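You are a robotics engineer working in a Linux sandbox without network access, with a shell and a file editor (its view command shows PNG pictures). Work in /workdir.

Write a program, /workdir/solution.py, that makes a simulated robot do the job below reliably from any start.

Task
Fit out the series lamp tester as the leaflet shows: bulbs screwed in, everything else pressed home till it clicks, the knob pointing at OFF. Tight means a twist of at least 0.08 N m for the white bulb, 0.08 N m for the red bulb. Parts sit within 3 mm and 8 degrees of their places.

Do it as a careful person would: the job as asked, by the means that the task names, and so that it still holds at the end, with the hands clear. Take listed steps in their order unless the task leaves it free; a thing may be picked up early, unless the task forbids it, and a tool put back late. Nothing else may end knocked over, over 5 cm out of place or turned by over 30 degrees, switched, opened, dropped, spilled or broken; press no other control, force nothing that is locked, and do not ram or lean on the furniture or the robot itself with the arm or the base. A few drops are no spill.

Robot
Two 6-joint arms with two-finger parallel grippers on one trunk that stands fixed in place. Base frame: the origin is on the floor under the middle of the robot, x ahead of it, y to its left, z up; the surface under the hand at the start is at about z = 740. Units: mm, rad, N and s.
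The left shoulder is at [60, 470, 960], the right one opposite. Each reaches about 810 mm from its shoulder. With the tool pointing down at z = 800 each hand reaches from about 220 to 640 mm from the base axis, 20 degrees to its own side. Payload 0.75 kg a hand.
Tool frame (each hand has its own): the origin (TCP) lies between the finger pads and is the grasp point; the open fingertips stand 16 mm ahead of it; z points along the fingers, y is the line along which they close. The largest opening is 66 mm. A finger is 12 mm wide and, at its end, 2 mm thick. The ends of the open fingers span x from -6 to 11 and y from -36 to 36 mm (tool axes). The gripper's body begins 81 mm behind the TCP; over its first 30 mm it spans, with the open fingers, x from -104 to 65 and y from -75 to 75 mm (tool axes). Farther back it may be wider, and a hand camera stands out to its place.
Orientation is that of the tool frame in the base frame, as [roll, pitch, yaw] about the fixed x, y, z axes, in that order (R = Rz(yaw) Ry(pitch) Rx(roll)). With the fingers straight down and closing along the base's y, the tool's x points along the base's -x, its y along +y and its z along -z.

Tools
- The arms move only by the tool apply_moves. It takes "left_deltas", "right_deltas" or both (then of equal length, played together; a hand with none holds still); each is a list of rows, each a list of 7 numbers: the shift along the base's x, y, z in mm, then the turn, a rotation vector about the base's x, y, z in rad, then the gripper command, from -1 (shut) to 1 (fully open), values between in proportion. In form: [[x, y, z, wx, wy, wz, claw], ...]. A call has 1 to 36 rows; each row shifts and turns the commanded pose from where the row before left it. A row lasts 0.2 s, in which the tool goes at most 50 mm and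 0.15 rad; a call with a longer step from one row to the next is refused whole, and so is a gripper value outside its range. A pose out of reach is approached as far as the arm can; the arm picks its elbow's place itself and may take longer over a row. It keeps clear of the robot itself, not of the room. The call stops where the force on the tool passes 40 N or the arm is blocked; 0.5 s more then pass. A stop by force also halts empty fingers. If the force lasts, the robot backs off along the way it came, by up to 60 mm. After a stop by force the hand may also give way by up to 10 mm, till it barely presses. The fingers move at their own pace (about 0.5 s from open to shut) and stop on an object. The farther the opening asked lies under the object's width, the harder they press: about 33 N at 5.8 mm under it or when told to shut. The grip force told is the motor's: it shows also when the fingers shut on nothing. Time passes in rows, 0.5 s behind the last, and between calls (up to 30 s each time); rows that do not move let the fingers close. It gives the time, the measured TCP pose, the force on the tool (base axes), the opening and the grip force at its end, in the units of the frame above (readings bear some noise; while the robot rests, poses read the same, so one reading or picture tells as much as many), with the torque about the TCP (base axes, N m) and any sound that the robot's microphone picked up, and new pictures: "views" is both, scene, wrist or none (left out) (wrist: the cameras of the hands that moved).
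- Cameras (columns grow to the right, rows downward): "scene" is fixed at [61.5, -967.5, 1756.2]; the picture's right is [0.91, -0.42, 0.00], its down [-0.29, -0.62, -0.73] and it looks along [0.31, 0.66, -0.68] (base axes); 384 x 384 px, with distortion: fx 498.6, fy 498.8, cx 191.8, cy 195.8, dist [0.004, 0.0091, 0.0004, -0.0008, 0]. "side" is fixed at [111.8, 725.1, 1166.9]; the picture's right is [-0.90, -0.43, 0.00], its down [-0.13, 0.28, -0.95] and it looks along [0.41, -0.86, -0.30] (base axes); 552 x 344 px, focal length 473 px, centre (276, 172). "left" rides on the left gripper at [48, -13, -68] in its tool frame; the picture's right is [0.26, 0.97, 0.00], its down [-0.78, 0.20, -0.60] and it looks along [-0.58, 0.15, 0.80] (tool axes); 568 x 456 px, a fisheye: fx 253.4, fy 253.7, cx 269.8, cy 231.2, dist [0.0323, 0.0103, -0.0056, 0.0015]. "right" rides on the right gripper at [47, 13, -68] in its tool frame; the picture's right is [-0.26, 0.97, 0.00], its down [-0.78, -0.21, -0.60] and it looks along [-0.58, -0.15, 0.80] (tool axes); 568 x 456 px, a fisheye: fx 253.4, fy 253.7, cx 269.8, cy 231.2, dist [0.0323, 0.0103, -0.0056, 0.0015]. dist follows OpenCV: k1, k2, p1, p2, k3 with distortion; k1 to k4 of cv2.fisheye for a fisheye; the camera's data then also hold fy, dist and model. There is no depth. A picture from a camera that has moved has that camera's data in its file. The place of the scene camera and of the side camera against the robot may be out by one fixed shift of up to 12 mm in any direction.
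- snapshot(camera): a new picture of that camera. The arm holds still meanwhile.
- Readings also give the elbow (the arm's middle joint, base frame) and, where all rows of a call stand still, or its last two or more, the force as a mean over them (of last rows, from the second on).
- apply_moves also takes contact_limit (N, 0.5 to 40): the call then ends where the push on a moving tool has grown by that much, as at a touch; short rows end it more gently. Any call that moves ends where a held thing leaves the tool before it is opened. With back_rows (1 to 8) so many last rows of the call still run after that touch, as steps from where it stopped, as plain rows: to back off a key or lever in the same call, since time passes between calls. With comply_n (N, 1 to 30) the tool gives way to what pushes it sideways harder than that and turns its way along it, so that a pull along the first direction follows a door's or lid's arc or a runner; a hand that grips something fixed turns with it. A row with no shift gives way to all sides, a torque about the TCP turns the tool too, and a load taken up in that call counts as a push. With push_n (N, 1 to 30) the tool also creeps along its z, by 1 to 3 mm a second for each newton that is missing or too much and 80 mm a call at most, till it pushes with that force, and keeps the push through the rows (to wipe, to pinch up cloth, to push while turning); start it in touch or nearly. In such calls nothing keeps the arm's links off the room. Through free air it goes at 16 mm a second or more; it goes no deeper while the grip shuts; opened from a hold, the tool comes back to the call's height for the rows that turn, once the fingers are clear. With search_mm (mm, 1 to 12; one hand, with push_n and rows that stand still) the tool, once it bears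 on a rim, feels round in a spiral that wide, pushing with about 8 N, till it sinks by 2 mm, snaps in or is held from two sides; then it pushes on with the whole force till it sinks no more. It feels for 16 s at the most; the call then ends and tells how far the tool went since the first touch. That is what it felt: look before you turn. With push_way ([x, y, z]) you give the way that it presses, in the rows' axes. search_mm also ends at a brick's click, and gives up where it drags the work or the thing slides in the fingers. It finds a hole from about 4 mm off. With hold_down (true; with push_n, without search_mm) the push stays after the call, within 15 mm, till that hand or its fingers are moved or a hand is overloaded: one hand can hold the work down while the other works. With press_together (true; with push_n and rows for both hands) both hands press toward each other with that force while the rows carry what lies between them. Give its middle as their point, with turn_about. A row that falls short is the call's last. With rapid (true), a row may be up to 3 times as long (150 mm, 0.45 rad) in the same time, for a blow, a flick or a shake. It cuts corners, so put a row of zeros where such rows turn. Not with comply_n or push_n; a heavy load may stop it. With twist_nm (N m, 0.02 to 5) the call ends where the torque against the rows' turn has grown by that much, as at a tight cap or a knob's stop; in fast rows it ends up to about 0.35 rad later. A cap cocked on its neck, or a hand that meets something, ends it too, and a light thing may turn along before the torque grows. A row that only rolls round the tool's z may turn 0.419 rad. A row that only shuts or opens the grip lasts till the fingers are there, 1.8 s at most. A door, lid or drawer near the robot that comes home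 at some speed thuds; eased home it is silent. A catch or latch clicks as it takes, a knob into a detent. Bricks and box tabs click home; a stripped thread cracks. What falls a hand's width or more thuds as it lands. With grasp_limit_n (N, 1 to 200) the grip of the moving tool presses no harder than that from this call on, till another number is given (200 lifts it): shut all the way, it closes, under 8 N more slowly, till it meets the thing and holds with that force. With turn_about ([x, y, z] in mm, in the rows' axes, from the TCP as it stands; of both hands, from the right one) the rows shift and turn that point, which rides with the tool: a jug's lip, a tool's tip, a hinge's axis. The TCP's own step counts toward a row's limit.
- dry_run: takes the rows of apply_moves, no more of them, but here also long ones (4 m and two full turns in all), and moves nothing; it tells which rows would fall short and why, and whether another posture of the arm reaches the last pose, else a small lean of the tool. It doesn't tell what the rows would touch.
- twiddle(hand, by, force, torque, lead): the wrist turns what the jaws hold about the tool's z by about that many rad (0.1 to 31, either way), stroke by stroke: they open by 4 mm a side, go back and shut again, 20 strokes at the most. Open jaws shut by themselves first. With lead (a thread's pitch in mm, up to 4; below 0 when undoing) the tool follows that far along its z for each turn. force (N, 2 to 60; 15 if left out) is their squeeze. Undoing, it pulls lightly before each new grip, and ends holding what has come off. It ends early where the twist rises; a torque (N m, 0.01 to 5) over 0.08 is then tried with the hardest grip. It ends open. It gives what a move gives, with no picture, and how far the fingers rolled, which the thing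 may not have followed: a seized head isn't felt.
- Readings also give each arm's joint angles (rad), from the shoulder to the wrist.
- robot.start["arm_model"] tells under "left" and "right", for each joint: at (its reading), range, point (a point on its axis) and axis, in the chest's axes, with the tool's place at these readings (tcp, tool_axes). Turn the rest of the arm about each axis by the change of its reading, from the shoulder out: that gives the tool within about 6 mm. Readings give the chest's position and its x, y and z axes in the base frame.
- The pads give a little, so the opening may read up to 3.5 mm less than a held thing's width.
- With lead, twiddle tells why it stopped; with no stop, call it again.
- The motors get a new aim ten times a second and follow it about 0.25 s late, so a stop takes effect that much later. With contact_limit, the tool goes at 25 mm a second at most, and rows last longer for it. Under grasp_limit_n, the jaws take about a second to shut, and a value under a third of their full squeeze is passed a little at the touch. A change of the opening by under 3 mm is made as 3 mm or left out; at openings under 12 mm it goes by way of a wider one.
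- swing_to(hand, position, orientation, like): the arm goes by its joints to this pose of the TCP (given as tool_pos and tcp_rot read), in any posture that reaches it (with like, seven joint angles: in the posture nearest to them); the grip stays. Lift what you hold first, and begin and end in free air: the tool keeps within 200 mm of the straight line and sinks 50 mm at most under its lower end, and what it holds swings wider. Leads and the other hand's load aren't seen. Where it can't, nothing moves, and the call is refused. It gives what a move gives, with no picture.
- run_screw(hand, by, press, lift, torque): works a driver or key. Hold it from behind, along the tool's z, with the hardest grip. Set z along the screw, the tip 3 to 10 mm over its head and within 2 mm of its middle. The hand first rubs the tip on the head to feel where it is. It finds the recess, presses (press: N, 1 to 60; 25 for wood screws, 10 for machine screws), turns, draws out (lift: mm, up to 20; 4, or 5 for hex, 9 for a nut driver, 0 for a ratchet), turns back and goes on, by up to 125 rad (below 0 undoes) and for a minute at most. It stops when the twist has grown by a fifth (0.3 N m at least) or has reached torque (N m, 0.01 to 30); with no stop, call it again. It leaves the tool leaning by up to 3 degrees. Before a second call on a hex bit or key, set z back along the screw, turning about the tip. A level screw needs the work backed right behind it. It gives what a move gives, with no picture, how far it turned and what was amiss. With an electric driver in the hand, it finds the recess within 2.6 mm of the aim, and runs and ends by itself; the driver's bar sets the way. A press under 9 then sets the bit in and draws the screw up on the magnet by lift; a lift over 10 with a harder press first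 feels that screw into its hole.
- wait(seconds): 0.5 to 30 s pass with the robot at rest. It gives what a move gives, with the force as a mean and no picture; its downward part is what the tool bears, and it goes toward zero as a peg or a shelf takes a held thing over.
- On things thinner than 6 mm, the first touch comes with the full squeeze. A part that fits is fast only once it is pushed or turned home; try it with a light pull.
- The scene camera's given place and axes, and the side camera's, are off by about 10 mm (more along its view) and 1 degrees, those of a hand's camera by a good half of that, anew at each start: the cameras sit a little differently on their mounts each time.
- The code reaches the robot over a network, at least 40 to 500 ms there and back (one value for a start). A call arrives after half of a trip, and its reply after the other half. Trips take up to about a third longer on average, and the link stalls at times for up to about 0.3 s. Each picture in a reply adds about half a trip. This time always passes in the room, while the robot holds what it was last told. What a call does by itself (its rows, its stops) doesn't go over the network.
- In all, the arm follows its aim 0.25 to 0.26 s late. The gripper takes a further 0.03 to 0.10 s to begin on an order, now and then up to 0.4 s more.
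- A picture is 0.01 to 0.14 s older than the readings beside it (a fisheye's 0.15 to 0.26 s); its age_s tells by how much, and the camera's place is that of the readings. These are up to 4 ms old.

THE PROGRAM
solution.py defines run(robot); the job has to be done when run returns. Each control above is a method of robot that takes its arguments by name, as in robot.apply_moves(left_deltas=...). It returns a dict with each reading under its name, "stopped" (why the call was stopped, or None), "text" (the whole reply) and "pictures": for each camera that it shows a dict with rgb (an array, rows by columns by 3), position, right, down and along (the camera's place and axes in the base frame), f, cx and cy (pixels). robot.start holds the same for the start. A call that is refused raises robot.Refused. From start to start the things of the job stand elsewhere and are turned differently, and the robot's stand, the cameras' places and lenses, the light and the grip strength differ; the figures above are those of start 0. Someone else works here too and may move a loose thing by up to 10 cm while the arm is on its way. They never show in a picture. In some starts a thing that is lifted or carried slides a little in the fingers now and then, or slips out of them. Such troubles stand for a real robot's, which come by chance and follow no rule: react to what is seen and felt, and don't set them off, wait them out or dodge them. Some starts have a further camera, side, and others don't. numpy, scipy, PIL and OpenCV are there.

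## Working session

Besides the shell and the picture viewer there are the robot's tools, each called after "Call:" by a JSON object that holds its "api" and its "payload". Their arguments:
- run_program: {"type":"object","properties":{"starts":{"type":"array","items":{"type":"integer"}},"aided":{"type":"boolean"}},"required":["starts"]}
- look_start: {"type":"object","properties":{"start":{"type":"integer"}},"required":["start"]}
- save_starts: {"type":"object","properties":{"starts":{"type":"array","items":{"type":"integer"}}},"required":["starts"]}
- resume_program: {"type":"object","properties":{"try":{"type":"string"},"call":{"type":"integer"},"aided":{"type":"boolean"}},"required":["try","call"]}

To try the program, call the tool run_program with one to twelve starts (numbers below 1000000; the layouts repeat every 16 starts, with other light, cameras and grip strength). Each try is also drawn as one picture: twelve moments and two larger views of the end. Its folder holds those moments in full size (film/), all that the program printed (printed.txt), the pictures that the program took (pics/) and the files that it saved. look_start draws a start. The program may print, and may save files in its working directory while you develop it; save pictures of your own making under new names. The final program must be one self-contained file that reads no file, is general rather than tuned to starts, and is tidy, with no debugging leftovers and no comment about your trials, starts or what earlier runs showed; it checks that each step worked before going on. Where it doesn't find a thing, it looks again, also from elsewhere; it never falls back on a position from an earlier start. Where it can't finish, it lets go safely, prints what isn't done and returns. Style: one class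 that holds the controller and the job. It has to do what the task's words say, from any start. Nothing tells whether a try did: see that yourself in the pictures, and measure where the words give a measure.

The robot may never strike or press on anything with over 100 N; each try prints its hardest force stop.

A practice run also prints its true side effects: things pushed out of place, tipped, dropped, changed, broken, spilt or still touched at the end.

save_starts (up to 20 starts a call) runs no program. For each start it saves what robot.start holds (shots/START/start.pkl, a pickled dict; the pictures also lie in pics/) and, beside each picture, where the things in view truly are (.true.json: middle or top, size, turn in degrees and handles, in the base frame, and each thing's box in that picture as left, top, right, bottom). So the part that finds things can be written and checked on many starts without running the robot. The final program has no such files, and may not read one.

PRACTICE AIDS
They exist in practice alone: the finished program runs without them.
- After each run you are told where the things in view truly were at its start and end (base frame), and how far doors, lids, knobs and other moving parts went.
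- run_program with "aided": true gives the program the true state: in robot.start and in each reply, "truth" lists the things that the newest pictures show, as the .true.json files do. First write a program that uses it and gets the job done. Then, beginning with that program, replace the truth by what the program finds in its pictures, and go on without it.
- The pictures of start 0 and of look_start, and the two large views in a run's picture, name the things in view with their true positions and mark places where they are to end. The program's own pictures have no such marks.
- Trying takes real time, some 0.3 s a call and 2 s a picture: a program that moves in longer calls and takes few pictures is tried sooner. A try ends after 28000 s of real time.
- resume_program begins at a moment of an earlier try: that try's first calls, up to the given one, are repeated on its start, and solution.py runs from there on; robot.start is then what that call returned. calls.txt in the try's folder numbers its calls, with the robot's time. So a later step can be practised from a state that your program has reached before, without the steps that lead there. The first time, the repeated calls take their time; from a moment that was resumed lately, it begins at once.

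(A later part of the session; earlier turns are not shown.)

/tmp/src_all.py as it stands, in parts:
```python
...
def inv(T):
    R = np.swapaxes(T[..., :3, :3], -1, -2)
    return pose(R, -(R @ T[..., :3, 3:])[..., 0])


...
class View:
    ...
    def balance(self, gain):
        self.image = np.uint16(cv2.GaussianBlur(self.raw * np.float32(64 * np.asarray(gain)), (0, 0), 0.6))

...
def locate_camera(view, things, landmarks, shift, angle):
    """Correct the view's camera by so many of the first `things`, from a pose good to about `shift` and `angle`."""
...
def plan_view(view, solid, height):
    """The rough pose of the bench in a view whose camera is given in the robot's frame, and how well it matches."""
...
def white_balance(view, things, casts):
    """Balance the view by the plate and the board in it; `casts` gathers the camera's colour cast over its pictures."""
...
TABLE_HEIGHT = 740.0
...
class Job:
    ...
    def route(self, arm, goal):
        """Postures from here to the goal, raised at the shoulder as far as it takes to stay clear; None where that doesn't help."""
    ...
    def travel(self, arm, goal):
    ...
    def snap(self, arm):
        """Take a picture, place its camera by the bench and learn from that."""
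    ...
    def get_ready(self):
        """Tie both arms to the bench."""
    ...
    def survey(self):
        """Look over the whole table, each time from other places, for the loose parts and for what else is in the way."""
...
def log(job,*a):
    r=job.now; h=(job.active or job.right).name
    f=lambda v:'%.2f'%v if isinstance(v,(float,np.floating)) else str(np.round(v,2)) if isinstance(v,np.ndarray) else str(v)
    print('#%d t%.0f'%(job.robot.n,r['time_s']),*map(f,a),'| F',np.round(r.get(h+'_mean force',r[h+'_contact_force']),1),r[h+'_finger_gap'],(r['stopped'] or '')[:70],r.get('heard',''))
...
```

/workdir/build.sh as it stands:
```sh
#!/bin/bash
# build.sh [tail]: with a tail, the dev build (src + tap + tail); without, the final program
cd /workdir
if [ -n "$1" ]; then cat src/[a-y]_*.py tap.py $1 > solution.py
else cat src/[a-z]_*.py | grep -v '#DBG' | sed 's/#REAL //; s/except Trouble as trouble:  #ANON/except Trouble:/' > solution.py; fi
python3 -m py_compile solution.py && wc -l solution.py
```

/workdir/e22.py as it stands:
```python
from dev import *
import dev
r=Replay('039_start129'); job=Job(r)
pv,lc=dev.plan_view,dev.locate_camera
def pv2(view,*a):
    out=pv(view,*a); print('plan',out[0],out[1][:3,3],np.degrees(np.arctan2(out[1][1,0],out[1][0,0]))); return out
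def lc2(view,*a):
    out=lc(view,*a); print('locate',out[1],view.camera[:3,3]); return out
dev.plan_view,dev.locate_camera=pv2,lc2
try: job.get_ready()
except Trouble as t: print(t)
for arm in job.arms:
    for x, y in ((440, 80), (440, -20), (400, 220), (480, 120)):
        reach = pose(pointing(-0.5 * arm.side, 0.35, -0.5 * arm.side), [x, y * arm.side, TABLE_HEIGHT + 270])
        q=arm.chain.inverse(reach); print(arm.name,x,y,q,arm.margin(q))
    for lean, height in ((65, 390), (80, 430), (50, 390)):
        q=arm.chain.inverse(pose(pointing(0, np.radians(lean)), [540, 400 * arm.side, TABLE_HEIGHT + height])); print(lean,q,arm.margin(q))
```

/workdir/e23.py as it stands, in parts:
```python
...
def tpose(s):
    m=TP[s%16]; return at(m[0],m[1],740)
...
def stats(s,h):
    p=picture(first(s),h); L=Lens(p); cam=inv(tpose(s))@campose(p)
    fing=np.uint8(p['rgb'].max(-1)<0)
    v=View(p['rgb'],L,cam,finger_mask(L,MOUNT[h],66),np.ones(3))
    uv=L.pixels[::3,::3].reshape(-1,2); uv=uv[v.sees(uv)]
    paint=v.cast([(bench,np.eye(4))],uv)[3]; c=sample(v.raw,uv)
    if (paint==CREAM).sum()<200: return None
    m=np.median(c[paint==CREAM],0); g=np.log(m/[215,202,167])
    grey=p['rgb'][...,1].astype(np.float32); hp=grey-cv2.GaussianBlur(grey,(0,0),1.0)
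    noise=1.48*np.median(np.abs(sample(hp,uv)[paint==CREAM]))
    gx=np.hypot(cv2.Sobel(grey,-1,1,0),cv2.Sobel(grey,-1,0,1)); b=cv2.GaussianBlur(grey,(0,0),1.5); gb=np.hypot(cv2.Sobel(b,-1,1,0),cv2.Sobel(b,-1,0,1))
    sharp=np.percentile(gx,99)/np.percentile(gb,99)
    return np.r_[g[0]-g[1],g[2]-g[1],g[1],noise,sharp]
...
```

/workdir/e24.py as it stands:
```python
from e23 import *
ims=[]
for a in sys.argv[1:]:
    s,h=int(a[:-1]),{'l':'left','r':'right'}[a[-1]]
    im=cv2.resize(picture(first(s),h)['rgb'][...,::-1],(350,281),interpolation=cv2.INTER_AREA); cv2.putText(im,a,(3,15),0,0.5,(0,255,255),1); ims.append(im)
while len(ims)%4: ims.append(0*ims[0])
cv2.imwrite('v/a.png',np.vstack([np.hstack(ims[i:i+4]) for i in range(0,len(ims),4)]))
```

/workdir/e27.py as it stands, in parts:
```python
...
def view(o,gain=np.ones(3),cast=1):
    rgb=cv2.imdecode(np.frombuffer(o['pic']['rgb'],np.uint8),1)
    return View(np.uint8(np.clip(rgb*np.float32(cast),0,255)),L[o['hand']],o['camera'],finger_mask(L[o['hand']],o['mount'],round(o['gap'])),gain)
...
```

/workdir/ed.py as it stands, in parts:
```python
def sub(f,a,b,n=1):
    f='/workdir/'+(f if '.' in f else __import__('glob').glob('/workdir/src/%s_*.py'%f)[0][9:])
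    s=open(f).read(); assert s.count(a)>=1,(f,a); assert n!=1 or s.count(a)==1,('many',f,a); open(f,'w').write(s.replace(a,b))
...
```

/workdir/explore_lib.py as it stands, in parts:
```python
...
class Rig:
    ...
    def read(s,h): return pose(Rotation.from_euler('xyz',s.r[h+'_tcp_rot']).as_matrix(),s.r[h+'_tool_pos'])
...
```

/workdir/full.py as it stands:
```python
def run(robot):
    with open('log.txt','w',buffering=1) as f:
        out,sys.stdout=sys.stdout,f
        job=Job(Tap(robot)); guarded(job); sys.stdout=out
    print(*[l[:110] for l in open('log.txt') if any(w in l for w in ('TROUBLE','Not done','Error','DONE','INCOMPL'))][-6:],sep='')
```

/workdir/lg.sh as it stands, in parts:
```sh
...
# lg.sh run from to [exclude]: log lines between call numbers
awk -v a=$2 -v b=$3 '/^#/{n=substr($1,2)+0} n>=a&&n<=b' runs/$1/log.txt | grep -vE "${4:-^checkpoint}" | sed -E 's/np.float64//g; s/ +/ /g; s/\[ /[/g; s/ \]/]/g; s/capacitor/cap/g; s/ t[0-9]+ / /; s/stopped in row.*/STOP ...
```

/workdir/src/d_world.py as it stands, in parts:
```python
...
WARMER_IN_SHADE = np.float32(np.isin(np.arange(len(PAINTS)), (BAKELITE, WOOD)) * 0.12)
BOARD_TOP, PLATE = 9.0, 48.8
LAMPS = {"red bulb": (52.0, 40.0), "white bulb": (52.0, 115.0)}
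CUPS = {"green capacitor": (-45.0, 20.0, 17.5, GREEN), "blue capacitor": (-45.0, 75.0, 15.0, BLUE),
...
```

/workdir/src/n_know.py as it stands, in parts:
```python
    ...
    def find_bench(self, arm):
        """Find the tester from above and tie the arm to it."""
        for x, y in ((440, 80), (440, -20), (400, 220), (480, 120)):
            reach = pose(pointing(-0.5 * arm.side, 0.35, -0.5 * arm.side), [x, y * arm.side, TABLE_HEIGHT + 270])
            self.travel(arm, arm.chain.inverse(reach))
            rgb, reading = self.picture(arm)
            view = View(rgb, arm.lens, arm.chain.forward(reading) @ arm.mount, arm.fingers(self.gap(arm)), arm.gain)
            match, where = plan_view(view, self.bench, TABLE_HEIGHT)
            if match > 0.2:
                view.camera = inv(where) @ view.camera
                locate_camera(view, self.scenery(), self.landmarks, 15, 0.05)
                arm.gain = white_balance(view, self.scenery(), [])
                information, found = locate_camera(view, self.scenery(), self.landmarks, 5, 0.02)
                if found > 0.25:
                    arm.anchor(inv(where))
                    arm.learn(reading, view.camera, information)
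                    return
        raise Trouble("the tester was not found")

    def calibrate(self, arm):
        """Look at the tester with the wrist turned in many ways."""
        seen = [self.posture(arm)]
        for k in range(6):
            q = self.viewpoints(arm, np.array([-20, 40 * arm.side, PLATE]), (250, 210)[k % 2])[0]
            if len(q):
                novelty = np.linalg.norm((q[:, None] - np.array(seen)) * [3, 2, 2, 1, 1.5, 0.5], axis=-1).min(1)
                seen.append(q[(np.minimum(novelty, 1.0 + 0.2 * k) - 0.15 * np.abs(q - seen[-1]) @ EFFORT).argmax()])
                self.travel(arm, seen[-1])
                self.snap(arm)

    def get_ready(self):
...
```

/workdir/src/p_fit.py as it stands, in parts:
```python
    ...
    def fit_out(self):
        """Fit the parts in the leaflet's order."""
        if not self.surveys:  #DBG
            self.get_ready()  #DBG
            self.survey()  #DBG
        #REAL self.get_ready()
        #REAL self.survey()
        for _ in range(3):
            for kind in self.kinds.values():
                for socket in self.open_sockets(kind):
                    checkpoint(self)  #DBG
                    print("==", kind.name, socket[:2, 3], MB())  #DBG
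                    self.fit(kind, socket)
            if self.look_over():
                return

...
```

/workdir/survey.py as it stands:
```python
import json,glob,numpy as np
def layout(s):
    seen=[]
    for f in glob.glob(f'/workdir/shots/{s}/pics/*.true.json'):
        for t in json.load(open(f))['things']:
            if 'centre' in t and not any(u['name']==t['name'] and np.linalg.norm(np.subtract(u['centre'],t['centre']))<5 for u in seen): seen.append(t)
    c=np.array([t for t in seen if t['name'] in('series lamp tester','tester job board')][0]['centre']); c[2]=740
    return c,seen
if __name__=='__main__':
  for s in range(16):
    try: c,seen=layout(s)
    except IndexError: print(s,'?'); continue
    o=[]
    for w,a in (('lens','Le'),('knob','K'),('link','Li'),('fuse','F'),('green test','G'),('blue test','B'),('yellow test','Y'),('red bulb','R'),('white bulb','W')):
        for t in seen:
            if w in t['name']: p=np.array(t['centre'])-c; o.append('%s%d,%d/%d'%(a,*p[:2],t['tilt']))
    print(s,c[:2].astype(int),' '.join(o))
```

View /workdir/v/a.png

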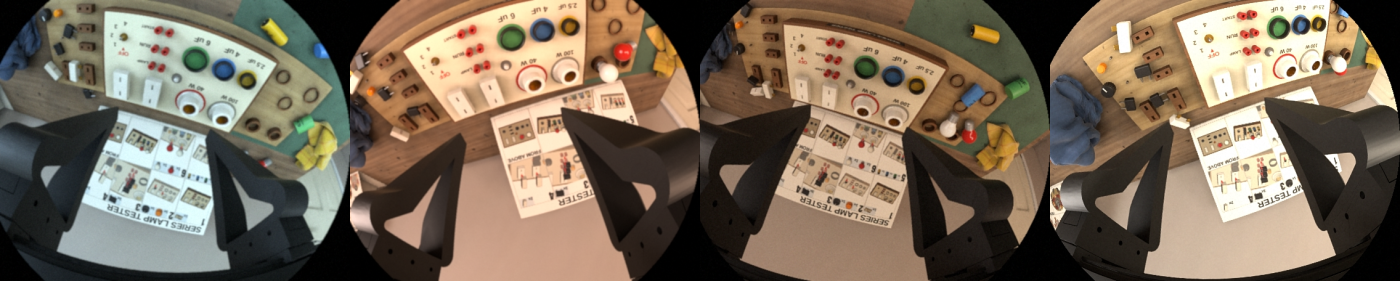

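```bash
cd /workdir; cat ed.py; cat > /tmp/p.py <<'EOF'
from ed import *
sub('n','''        for x, y in ((440, 80), (440, -20), (400, 220), (480, 120)):''','''        for x, y in ((440, 80), (380, 30), (400, 220), (490, 140)):''')
sub('n','''            match, where = plan_view(view, self.bench, TABLE_HEIGHT)
''','''            view.balance(BENCH_COLOUR / rgb[~view.hidden].mean(0))
            match, where = plan_view(view, self.bench, TABLE_HEIGHT)
''')
sub('n','''                self.travel(arm, seen[-1])
                self.snap(arm)
''','''                if self.route(arm, seen[-1]) is not None:
                    self.travel(arm, seen[-1])
                    self.snap(arm)
''')
sub('d','''BOARD_TOP, PLATE = 9.0, 48.8
''','''BENCH_COLOUR = np.array([153.0, 140.0, 114.0])
BOARD_TOP, PLATE = 9.0, 48.8
''')
sub('p','''            self.get_ready()  #DBG
            self.survey()  #DBG
        #REAL self.get_ready()
        #REAL self.survey()
''','''            self.get_ready()  #DBG
        #REAL self.get_ready()
''')
EOF
PYTHONPATH=. python3 /tmp/p.py
cat > e28.py <<'EOF'
from e27 import *
def attempt(o,cast):
    v=view(o,cast=cast); v.balance(BENCH_COLOUR/v.raw[~v.hidden].mean(0))
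    match,where=plan_view(v,bench,740); v.camera=inv(where)@v.camera
    locate_camera(v,things,2,15,0.05); white_balance(v,things,[]); found=locate_camera(v,things,2,5,0.02)[1]
    s=int(o['run'].split('start')[1]); return match,found,np.linalg.norm((tpose(s)@v.camera-o['camera'])[:3,3])
rng=np.random.default_rng(0); R=[]
for o in F:
    cast=np.exp(np.r_[rng.uniform(-.22,.22),0,rng.uniform(-.15,.15)]+rng.uniform(-.2,.05))
    R.append([*attempt(o,1),*attempt(o,cast)])
    if min(R[-1][1],R[-1][4])<0.3 or o['run']=='039_start129': print(o['run'],o['hand'],np.array(R[-1]),np.log(cast))
print(np.percentile(R,[0,2,10,50,100],axis=0))
EOF
time python3 e28.py; sed -i 's/(440, -20), (400, 220), (480, 120)/(380, 30), (400, 220), (490, 140)/' e22.py; python3 e22.py 2>&1 | tail -20
```

```text
def sub(f,a,b,n=1):
    f='/workdir/'+(f if '.' in f else __import__('glob').glob('/workdir/src/%s_*.py'%f)[0][9:])
    s=open(f).read(); assert s.count(a)>=1,(f,a); assert n!=1 or s.count(a)==1,('many',f,a); open(f,'w').write(s.replace(a,b))
def between(f,a,b,new):
    """replace from the start of a up to (not including) b; b=None: to the end"""
    f='/workdir/'+(f if '.' in f else __import__('glob').glob('/workdir/src/%s_*.py'%f)[0][9:])
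    s=open(f).read(); assert s.count(a)==1,(f,a,s.count(a)); i=s.index(a); j=len(s) if b is None else s.index(b,i+1); open(f,'w').write(s[:i]+new+s[j:])
039_start129 left [0.72 0.54 5.39 0.72 0.54 5.38] [ 0.03 -0.16 -0.19]
[[ 0.61  0.48  0.7   0.55  0.39  0.7 ]
 [ 0.64  0.5   1.05  0.61  0.45  1.04]
 [ 0.66  0.52  3.63  0.65  0.51  3.63]
 [ 0.68  0.57  5.62  0.68  0.56  5.62]
 [ 0.73  0.62 10.76  0.73  0.61 11.03]]
Traceback (most recent call last):
  File "/workdir/e22.py", line 10, in <module>
    try: job.get_ready()
         ~~~~~~~~~~~~~^^
  File "/tmp/src_all.py", line 1811, in get_ready
    self.calibrate(arm)
    ~~~~~~~~~~~~~~^^^^^
  File "/tmp/src_all.py", line 1799, in calibrate
    self.snap(arm)
    ~~~~~~~~~^^^^^
  File "/tmp/src_all.py", line 1693, in snap
    rgb, reading = self.picture(arm)
                   ~~~~~~~~~~~~^^^^^
  File "/tmp/src_all.py", line 1685, in picture
    picture = self.robot.snapshot(camera=arm.name)["pictures"][arm.name]
              ~~~~~~~~~~~~~~~~~~~^^^^^^^^^^^^^^^^^
  File "/workdir/dev.py", line 31, in call
    if s.n>=min(len(s.c),s.stop): raise Done()
                                  ^^^^^^^^^^^^
dev.Done
real	4m6.861s
user	8m4.542s
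sys	0m2.933s
```

Call:
{"api": "save_starts", "payload": {"starts": [1019,1020,1021,1022,1023,1024,1025,1026,1027,1028,1029,1030,1031,1032,1033,1034,1035,1036,1037,1038]}}

```text
shots/1019: start.pkl, pics/000_scene.true.json, pics/000_right.true.json, pics/000_left.true.json, pics/000_side.true.json
shots/1020: start.pkl, pics/000_scene.true.json, pics/000_right.true.json, pics/000_left.true.json, pics/000_side.true.json
shots/1021: start.pkl, pics/000_scene.true.json, pics/000_right.true.json, pics/000_left.true.json, pics/000_side.true.json
shots/1022: start.pkl, pics/000_scene.true.json, pics/000_right.true.json, pics/000_left.true.json, pics/000_side.true.json
shots/1023: start.pkl, pics/000_scene.true.json, pics/000_right.true.json, pics/000_left.true.json, pics/000_side.true.json
shots/1024: start.pkl, pics/000_scene.true.json, pics/000_right.true.json, pics/000_left.true.json, pics/000_side.true.json
shots/1025: start.pkl, pics/000_scene.true.json, pics/000_right.true.json, pics/000_left.true.json, pics/000_side.true.json
shots/1026: start.pkl, pics/000_scene.true.json, pics/000_right.true.json, pics/000_left.true.json, pics/000_side.true.json
shots/1027: start.pkl, pics/000_scene.true.json, pics/000_right.true.json, pics/000_left.true.json, pics/000_side.true.json
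shots/1028: start.pkl, pics/000_scene.true.json, pics/000_right.true.json, pics/000_left.true.json, pics/000_side.true.json
shots/1029: start.pkl, pics/000_scene.true.json, pics/000_right.true.json, pics/000_left.true.json, pics/000_side.true.json
shots/1030: start.pkl, pics/000_scene.true.json, pics/000_right.true.json, pics/000_left.true.json, pics/000_side.true.json
shots/1031: start.pkl, pics/000_scene.true.json, pics/000_right.true.json, pics/000_left.true.json, pics/000_side.true.json
shots/1032: start.pkl, pics/000_scene.true.json, pics/000_right.true.json, pics/000_left.true.json, pics/000_side.true.json
shots/1033: start.pkl, pics/000_scene.true.json, pics/000_right.true.json, pics/000_left.true.json, pics/000_side.true.json
shots/1034: start.pkl, pics/000_scene.true.json, pics/000_right.true.json, pics/000_left.true.json, pics/000_side.true.json
shots/1035: start.pkl, pics/000_scene.true.json, pics/000_right.true.json, pics/000_left.true.json, pics/000_side.true.json
shots/1036: start.pkl, pics/000_scene.true.json, pics/000_right.true.json, pics/000_left.true.json, pics/000_side.true.json
shots/1037: start.pkl, pics/000_scene.true.json, pics/000_right.true.json, pics/000_left.true.json, pics/000_side.true.json
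shots/1038: start.pkl, pics/000_scene.true.json, pics/000_right.true.json, pics/000_left.true.json, pics/000_side.true.json
```

Call:
{"api": "save_starts", "payload": {"starts": [1039,1040,1041,1042,1043,1044,1045,1046,1047,1048,1049,1050,1051,1052,1053,1054,1055,1056,1057,1058]}}

```text
shots/1039: start.pkl, pics/000_scene.true.json, pics/000_right.true.json, pics/000_left.true.json, pics/000_side.true.json
shots/1040: start.pkl, pics/000_scene.true.json, pics/000_right.true.json, pics/000_left.true.json, pics/000_side.true.json
shots/1041: start.pkl, pics/000_scene.true.json, pics/000_right.true.json, pics/000_left.true.json, pics/000_side.true.json
shots/1042: start.pkl, pics/000_scene.true.json, pics/000_right.true.json, pics/000_left.true.json, pics/000_side.true.json
shots/1043: start.pkl, pics/000_scene.true.json, pics/000_right.true.json, pics/000_left.true.json, pics/000_side.true.json
shots/1044: start.pkl, pics/000_scene.true.json, pics/000_right.true.json, pics/000_left.true.json, pics/000_side.true.json
shots/1045: start.pkl, pics/000_scene.true.json, pics/000_right.true.json, pics/000_left.true.json, pics/000_side.true.json
shots/1046: start.pkl, pics/000_scene.true.json, pics/000_right.true.json, pics/000_left.true.json, pics/000_side.true.json
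shots/1047: start.pkl, pics/000_scene.true.json, pics/000_right.true.json, pics/000_left.true.json, pics/000_side.true.json
shots/1048: start.pkl, pics/000_scene.true.json, pics/000_right.true.json, pics/000_left.true.json, pics/000_side.true.json
shots/1049: start.pkl, pics/000_scene.true.json, pics/000_right.true.json, pics/000_left.true.json, pics/000_side.true.json
shots/1050: start.pkl, pics/000_scene.true.json, pics/000_right.true.json, pics/000_left.true.json, pics/000_side.true.json
shots/1051: start.pkl, pics/000_scene.true.json, pics/000_right.true.json, pics/000_left.true.json, pics/000_side.true.json
shots/1052: start.pkl, pics/000_scene.true.json, pics/000_right.true.json, pics/000_left.true.json, pics/000_side.true.json
shots/1053: start.pkl, pics/000_scene.true.json, pics/000_right.true.json, pics/000_left.true.json, pics/000_side.true.json
shots/1054: start.pkl, pics/000_scene.true.json, pics/000_right.true.json, pics/000_left.true.json, pics/000_side.true.json
shots/1055: start.pkl, pics/000_scene.true.json, pics/000_right.true.json, pics/000_left.true.json, pics/000_side.true.json
shots/1056: start.pkl, pics/000_scene.true.json, pics/000_right.true.json, pics/000_left.true.json, pics/000_side.true.json
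shots/1057: start.pkl, pics/000_scene.true.json, pics/000_right.true.json, pics/000_left.true.json, pics/000_side.true.json
shots/1058: start.pkl, pics/000_scene.true.json, pics/000_right.true.json, pics/000_left.true.json, pics/000_side.true.json
```

Call:
{"api": "save_starts", "payload": {"starts": [1059,1060,1061,1062,1063,1064,1065,1066,1067,1068,1069,1070,1071,1072,1073,1074,1075,1076,1077,1078]}}

```text
shots/1059: start.pkl, pics/000_scene.true.json, pics/000_right.true.json, pics/000_left.true.json, pics/000_side.true.json
shots/1060: start.pkl, pics/000_scene.true.json, pics/000_right.true.json, pics/000_left.true.json, pics/000_side.true.json
shots/1061: start.pkl, pics/000_scene.true.json, pics/000_right.true.json, pics/000_left.true.json, pics/000_side.true.json
shots/1062: start.pkl, pics/000_scene.true.json, pics/000_right.true.json, pics/000_left.true.json, pics/000_side.true.json
shots/1063: start.pkl, pics/000_scene.true.json, pics/000_right.true.json, pics/000_left.true.json, pics/000_side.true.json
shots/1064: start.pkl, pics/000_scene.true.json, pics/000_right.true.json, pics/000_left.true.json, pics/000_side.true.json
shots/1065: start.pkl, pics/000_scene.true.json, pics/000_right.true.json, pics/000_left.true.json, pics/000_side.true.json
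shots/1066: start.pkl, pics/000_scene.true.json, pics/000_right.true.json, pics/000_left.true.json, pics/000_side.true.json
shots/1067: start.pkl, pics/000_scene.true.json, pics/000_right.true.json, pics/000_left.true.json, pics/000_side.true.json
shots/1068: start.pkl, pics/000_scene.true.json, pics/000_right.true.json, pics/000_left.true.json, pics/000_side.true.json
shots/1069: start.pkl, pics/000_scene.true.json, pics/000_right.true.json, pics/000_left.true.json, pics/000_side.true.json
shots/1070: start.pkl, pics/000_scene.true.json, pics/000_right.true.json, pics/000_left.true.json, pics/000_side.true.json
shots/1071: start.pkl, pics/000_scene.true.json, pics/000_right.true.json, pics/000_left.true.json, pics/000_side.true.json
shots/1072: start.pkl, pics/000_scene.true.json, pics/000_right.true.json, pics/000_left.true.json, pics/000_side.true.json
shots/1073: start.pkl, pics/000_scene.true.json, pics/000_right.true.json, pics/000_left.true.json, pics/000_side.true.json
shots/1074: start.pkl, pics/000_scene.true.json, pics/000_right.true.json, pics/000_left.true.json, pics/000_side.true.json
shots/1075: start.pkl, pics/000_scene.true.json, pics/000_right.true.json, pics/000_left.true.json, pics/000_side.true.json
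shots/1076: start.pkl, pics/000_scene.true.json, pics/000_right.true.json, pics/000_left.true.json, pics/000_side.true.json
shots/1077: start.pkl, pics/000_scene.true.json, pics/000_right.true.json, pics/000_left.true.json, pics/000_side.true.json
shots/1078: start.pkl, pics/000_scene.true.json, pics/000_right.true.json, pics/000_left.true.json, pics/000_side.true.json
```

Call:
{"api": "save_starts", "payload": {"starts": [1079,1080,1081,1082,1083,1084,1085,1086,1087,1088,1089,1090,1091,1092,1093,1094,1095,1096,1097,1098]}}

```text
shots/1079: start.pkl, pics/000_scene.true.json, pics/000_right.true.json, pics/000_left.true.json, pics/000_side.true.json
shots/1080: start.pkl, pics/000_scene.true.json, pics/000_right.true.json, pics/000_left.true.json, pics/000_side.true.json
shots/1081: start.pkl, pics/000_scene.true.json, pics/000_right.true.json, pics/000_left.true.json, pics/000_side.true.json
shots/1082: start.pkl, pics/000_scene.true.json, pics/000_right.true.json, pics/000_left.true.json, pics/000_side.true.json
shots/1083: start.pkl, pics/000_scene.true.json, pics/000_right.true.json, pics/000_left.true.json, pics/000_side.true.json
shots/1084: start.pkl, pics/000_scene.true.json, pics/000_right.true.json, pics/000_left.true.json, pics/000_side.true.json
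shots/1085: start.pkl, pics/000_scene.true.json, pics/000_right.true.json, pics/000_left.true.json, pics/000_side.true.json
shots/1086: start.pkl, pics/000_scene.true.json, pics/000_right.true.json, pics/000_left.true.json, pics/000_side.true.json
shots/1087: start.pkl, pics/000_scene.true.json, pics/000_right.true.json, pics/000_left.true.json, pics/000_side.true.json
shots/1088: start.pkl, pics/000_scene.true.json, pics/000_right.true.json, pics/000_left.true.json, pics/000_side.true.json
shots/1089: start.pkl, pics/000_scene.true.json, pics/000_right.true.json, pics/000_left.true.json, pics/000_side.true.json
shots/1090: start.pkl, pics/000_scene.true.json, pics/000_right.true.json, pics/000_left.true.json, pics/000_side.true.json
shots/1091: start.pkl, pics/000_scene.true.json, pics/000_right.true.json, pics/000_left.true.json, pics/000_side.true.json
shots/1092: start.pkl, pics/000_scene.true.json, pics/000_right.true.json, pics/000_left.true.json, pics/000_side.true.json
shots/1093: start.pkl, pics/000_scene.true.json, pics/000_right.true.json, pics/000_left.true.json, pics/000_side.true.json
shots/1094: start.pkl, pics/000_scene.true.json, pics/000_right.true.json, pics/000_left.true.json, pics/000_side.true.json
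shots/1095: start.pkl, pics/000_scene.true.json, pics/000_right.true.json, pics/000_left.true.json, pics/000_side.true.json
shots/1096: start.pkl, pics/000_scene.true.json, pics/000_right.true.json, pics/000_left.true.json, pics/000_side.true.json
shots/1097: start.pkl, pics/000_scene.true.json, pics/000_right.true.json, pics/000_left.true.json, pics/000_side.true.json
shots/1098: start.pkl, pics/000_scene.true.json, pics/000_right.true.json, pics/000_left.true.json, pics/000_side.true.json
```

```bash
cd /workdir; python3 - <<'EOF'
s=open('e23.py').read()
s=s.replace("    grey=p['rgb']","    if (paint==BOARD).sum()<300: return None\n    g=np.log(np.median(c[paint==BOARD],0)/[132,108,73])\n    grey=p['rgb']").replace("if (paint==CREAM).sum()<200: return None","").replace("[paint==CREAM]))\n","[paint==BOARD]))\n").replace("m=np.median(c[paint==CREAM],0); g=np.log(m/[215,202,167])","")
open('e23.py','w').write(s)
EOF
rm v/casts.pkl; python3 e23.py 2>&1 | sed 's/np.float64//g'; sed -i '/^r=Replay/,/^except/d' e22.py; sed -i 's/^pv,lc=.*/job=Job(Replay("039_start129")); pv,lc=dev.plan_view,dev.locate_camera/' e22.py; python3 e22.py | head -4
```

```text
374 382
[[-0.194 -0.101 -0.75   1.067  1.448]
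 [-0.05  -0.033 -0.186  1.445  1.516]
 [ 0.008 -0.    -0.028  1.849  1.669]
 [ 0.032  0.02   0.063  2.172  1.81 ]
 [ 0.053  0.044  0.145  2.595  1.942]
 [ 0.084  0.09   0.245  3.116  2.135]
 [ 0.166  0.419  0.511  4.429  2.204]]
[-0.194  0.147  0.342  2.024  1.5  ] [ 0.054  0.033 -0.15   2.109  1.505]
r-g [(129, 'l', (-0.19)), (1011, 'r', (-0.18)), (1035, 'r', (-0.15)), (11, 'r', (-0.13)), (123, 'r', (-0.12)), (1077, 'l', (0.11)), (1017, 'r', (0.11)), (1016, 'r', (0.13)), (1036, 'l', (0.14)), (37, 'r', (0.17))]
b-g [(80, 'l', (-0.1)), (1032, 'r', (-0.09)), (1032, 'l', (-0.07)), (1025, 'r', (-0.05)), (32, 'l', (-0.05)), (1065, 'r', (0.13)), (1001, 'r', (0.14)), (129, 'l', (0.15)), (54, 'r', (0.24)), (1011, 'r', (0.42))]
exp [(54, 'r', (-0.75)), (1021, 'r', (-0.35)), (1065, 'r', (-0.31)), (69, 'l', (-0.29)), (1078, 'l', (-0.29)), (26, 'l', (0.33)), (1034, 'r', (0.33)), (129, 'l', (0.34)), (63, 'l', (0.46)), (1018, 'r', (0.51))]
noise [(1026, 'r', (1.07)), (90, 'r', (1.17)), (1030, 'l', (1.21)), (26, 'r', (1.25)), (1004, 'r', (1.32)), (4, 'l', (3.68)), (33, 'r', (3.69)), (1045, 'l', (3.82)), (1072, 'r', (3.86)), (1084, 'l', (4.43))]
sharp [(18, 'r', (1.45)), (68, 'r', (1.45)), (1002, 'r', (1.48)), (1071, 'r', (1.48)), (60, 'r', (1.49)), (54, 'l', (2.19)), (1057, 'r', (2.19)), (63, 'r', (2.19)), (35, 'l', (2.19)), (1065, 'l', (2.2))]Traceback (most recent call last):
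  File "/workdir/e22.py", line 3, in <module>
    for arm in job.arms:
               ^^^
NameError: name 'job' is not defined. Did you mean: 'Job'?
```

```bash
cd /workdir; sed -i '2a job=Job(Replay("039_start129"))' e22.py; python3 e22.py | head -4; python3 e24.py 1011r 1035r 1036l 1077l 1021r 1065r 1078l 1034r 1084l 1072r 1071r 1032r
```

```text
left 440 80 [ 0.84  0.43  1.17 -0.12  1.21  0.86] 0.67648923406521
left 380 30 [ 1.    0.44  1.15 -0.18  1.24  1.03] 0.6538450556195967
left 400 220 [ 0.66  0.    1.78 -0.06  1.02  0.68] 0.8166871974745646
left 490 140 [ 0.68  0.41  1.2  -0.07  1.18  0.69] 0.7074696131533054
```

View /workdir/v/a.png

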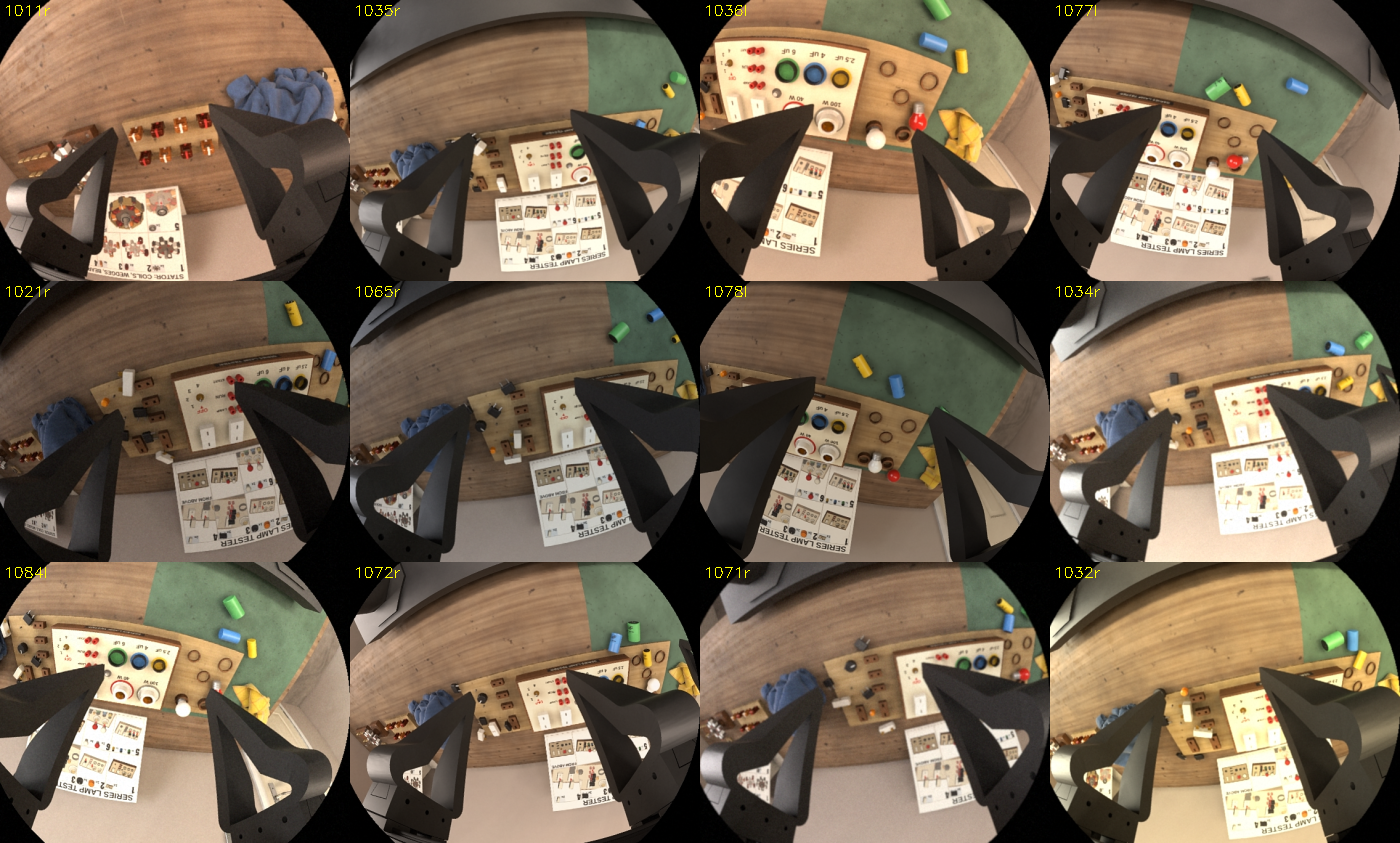

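```bash
cd /workdir; ./build.sh full.py
```

```text
2483 solution.py
```

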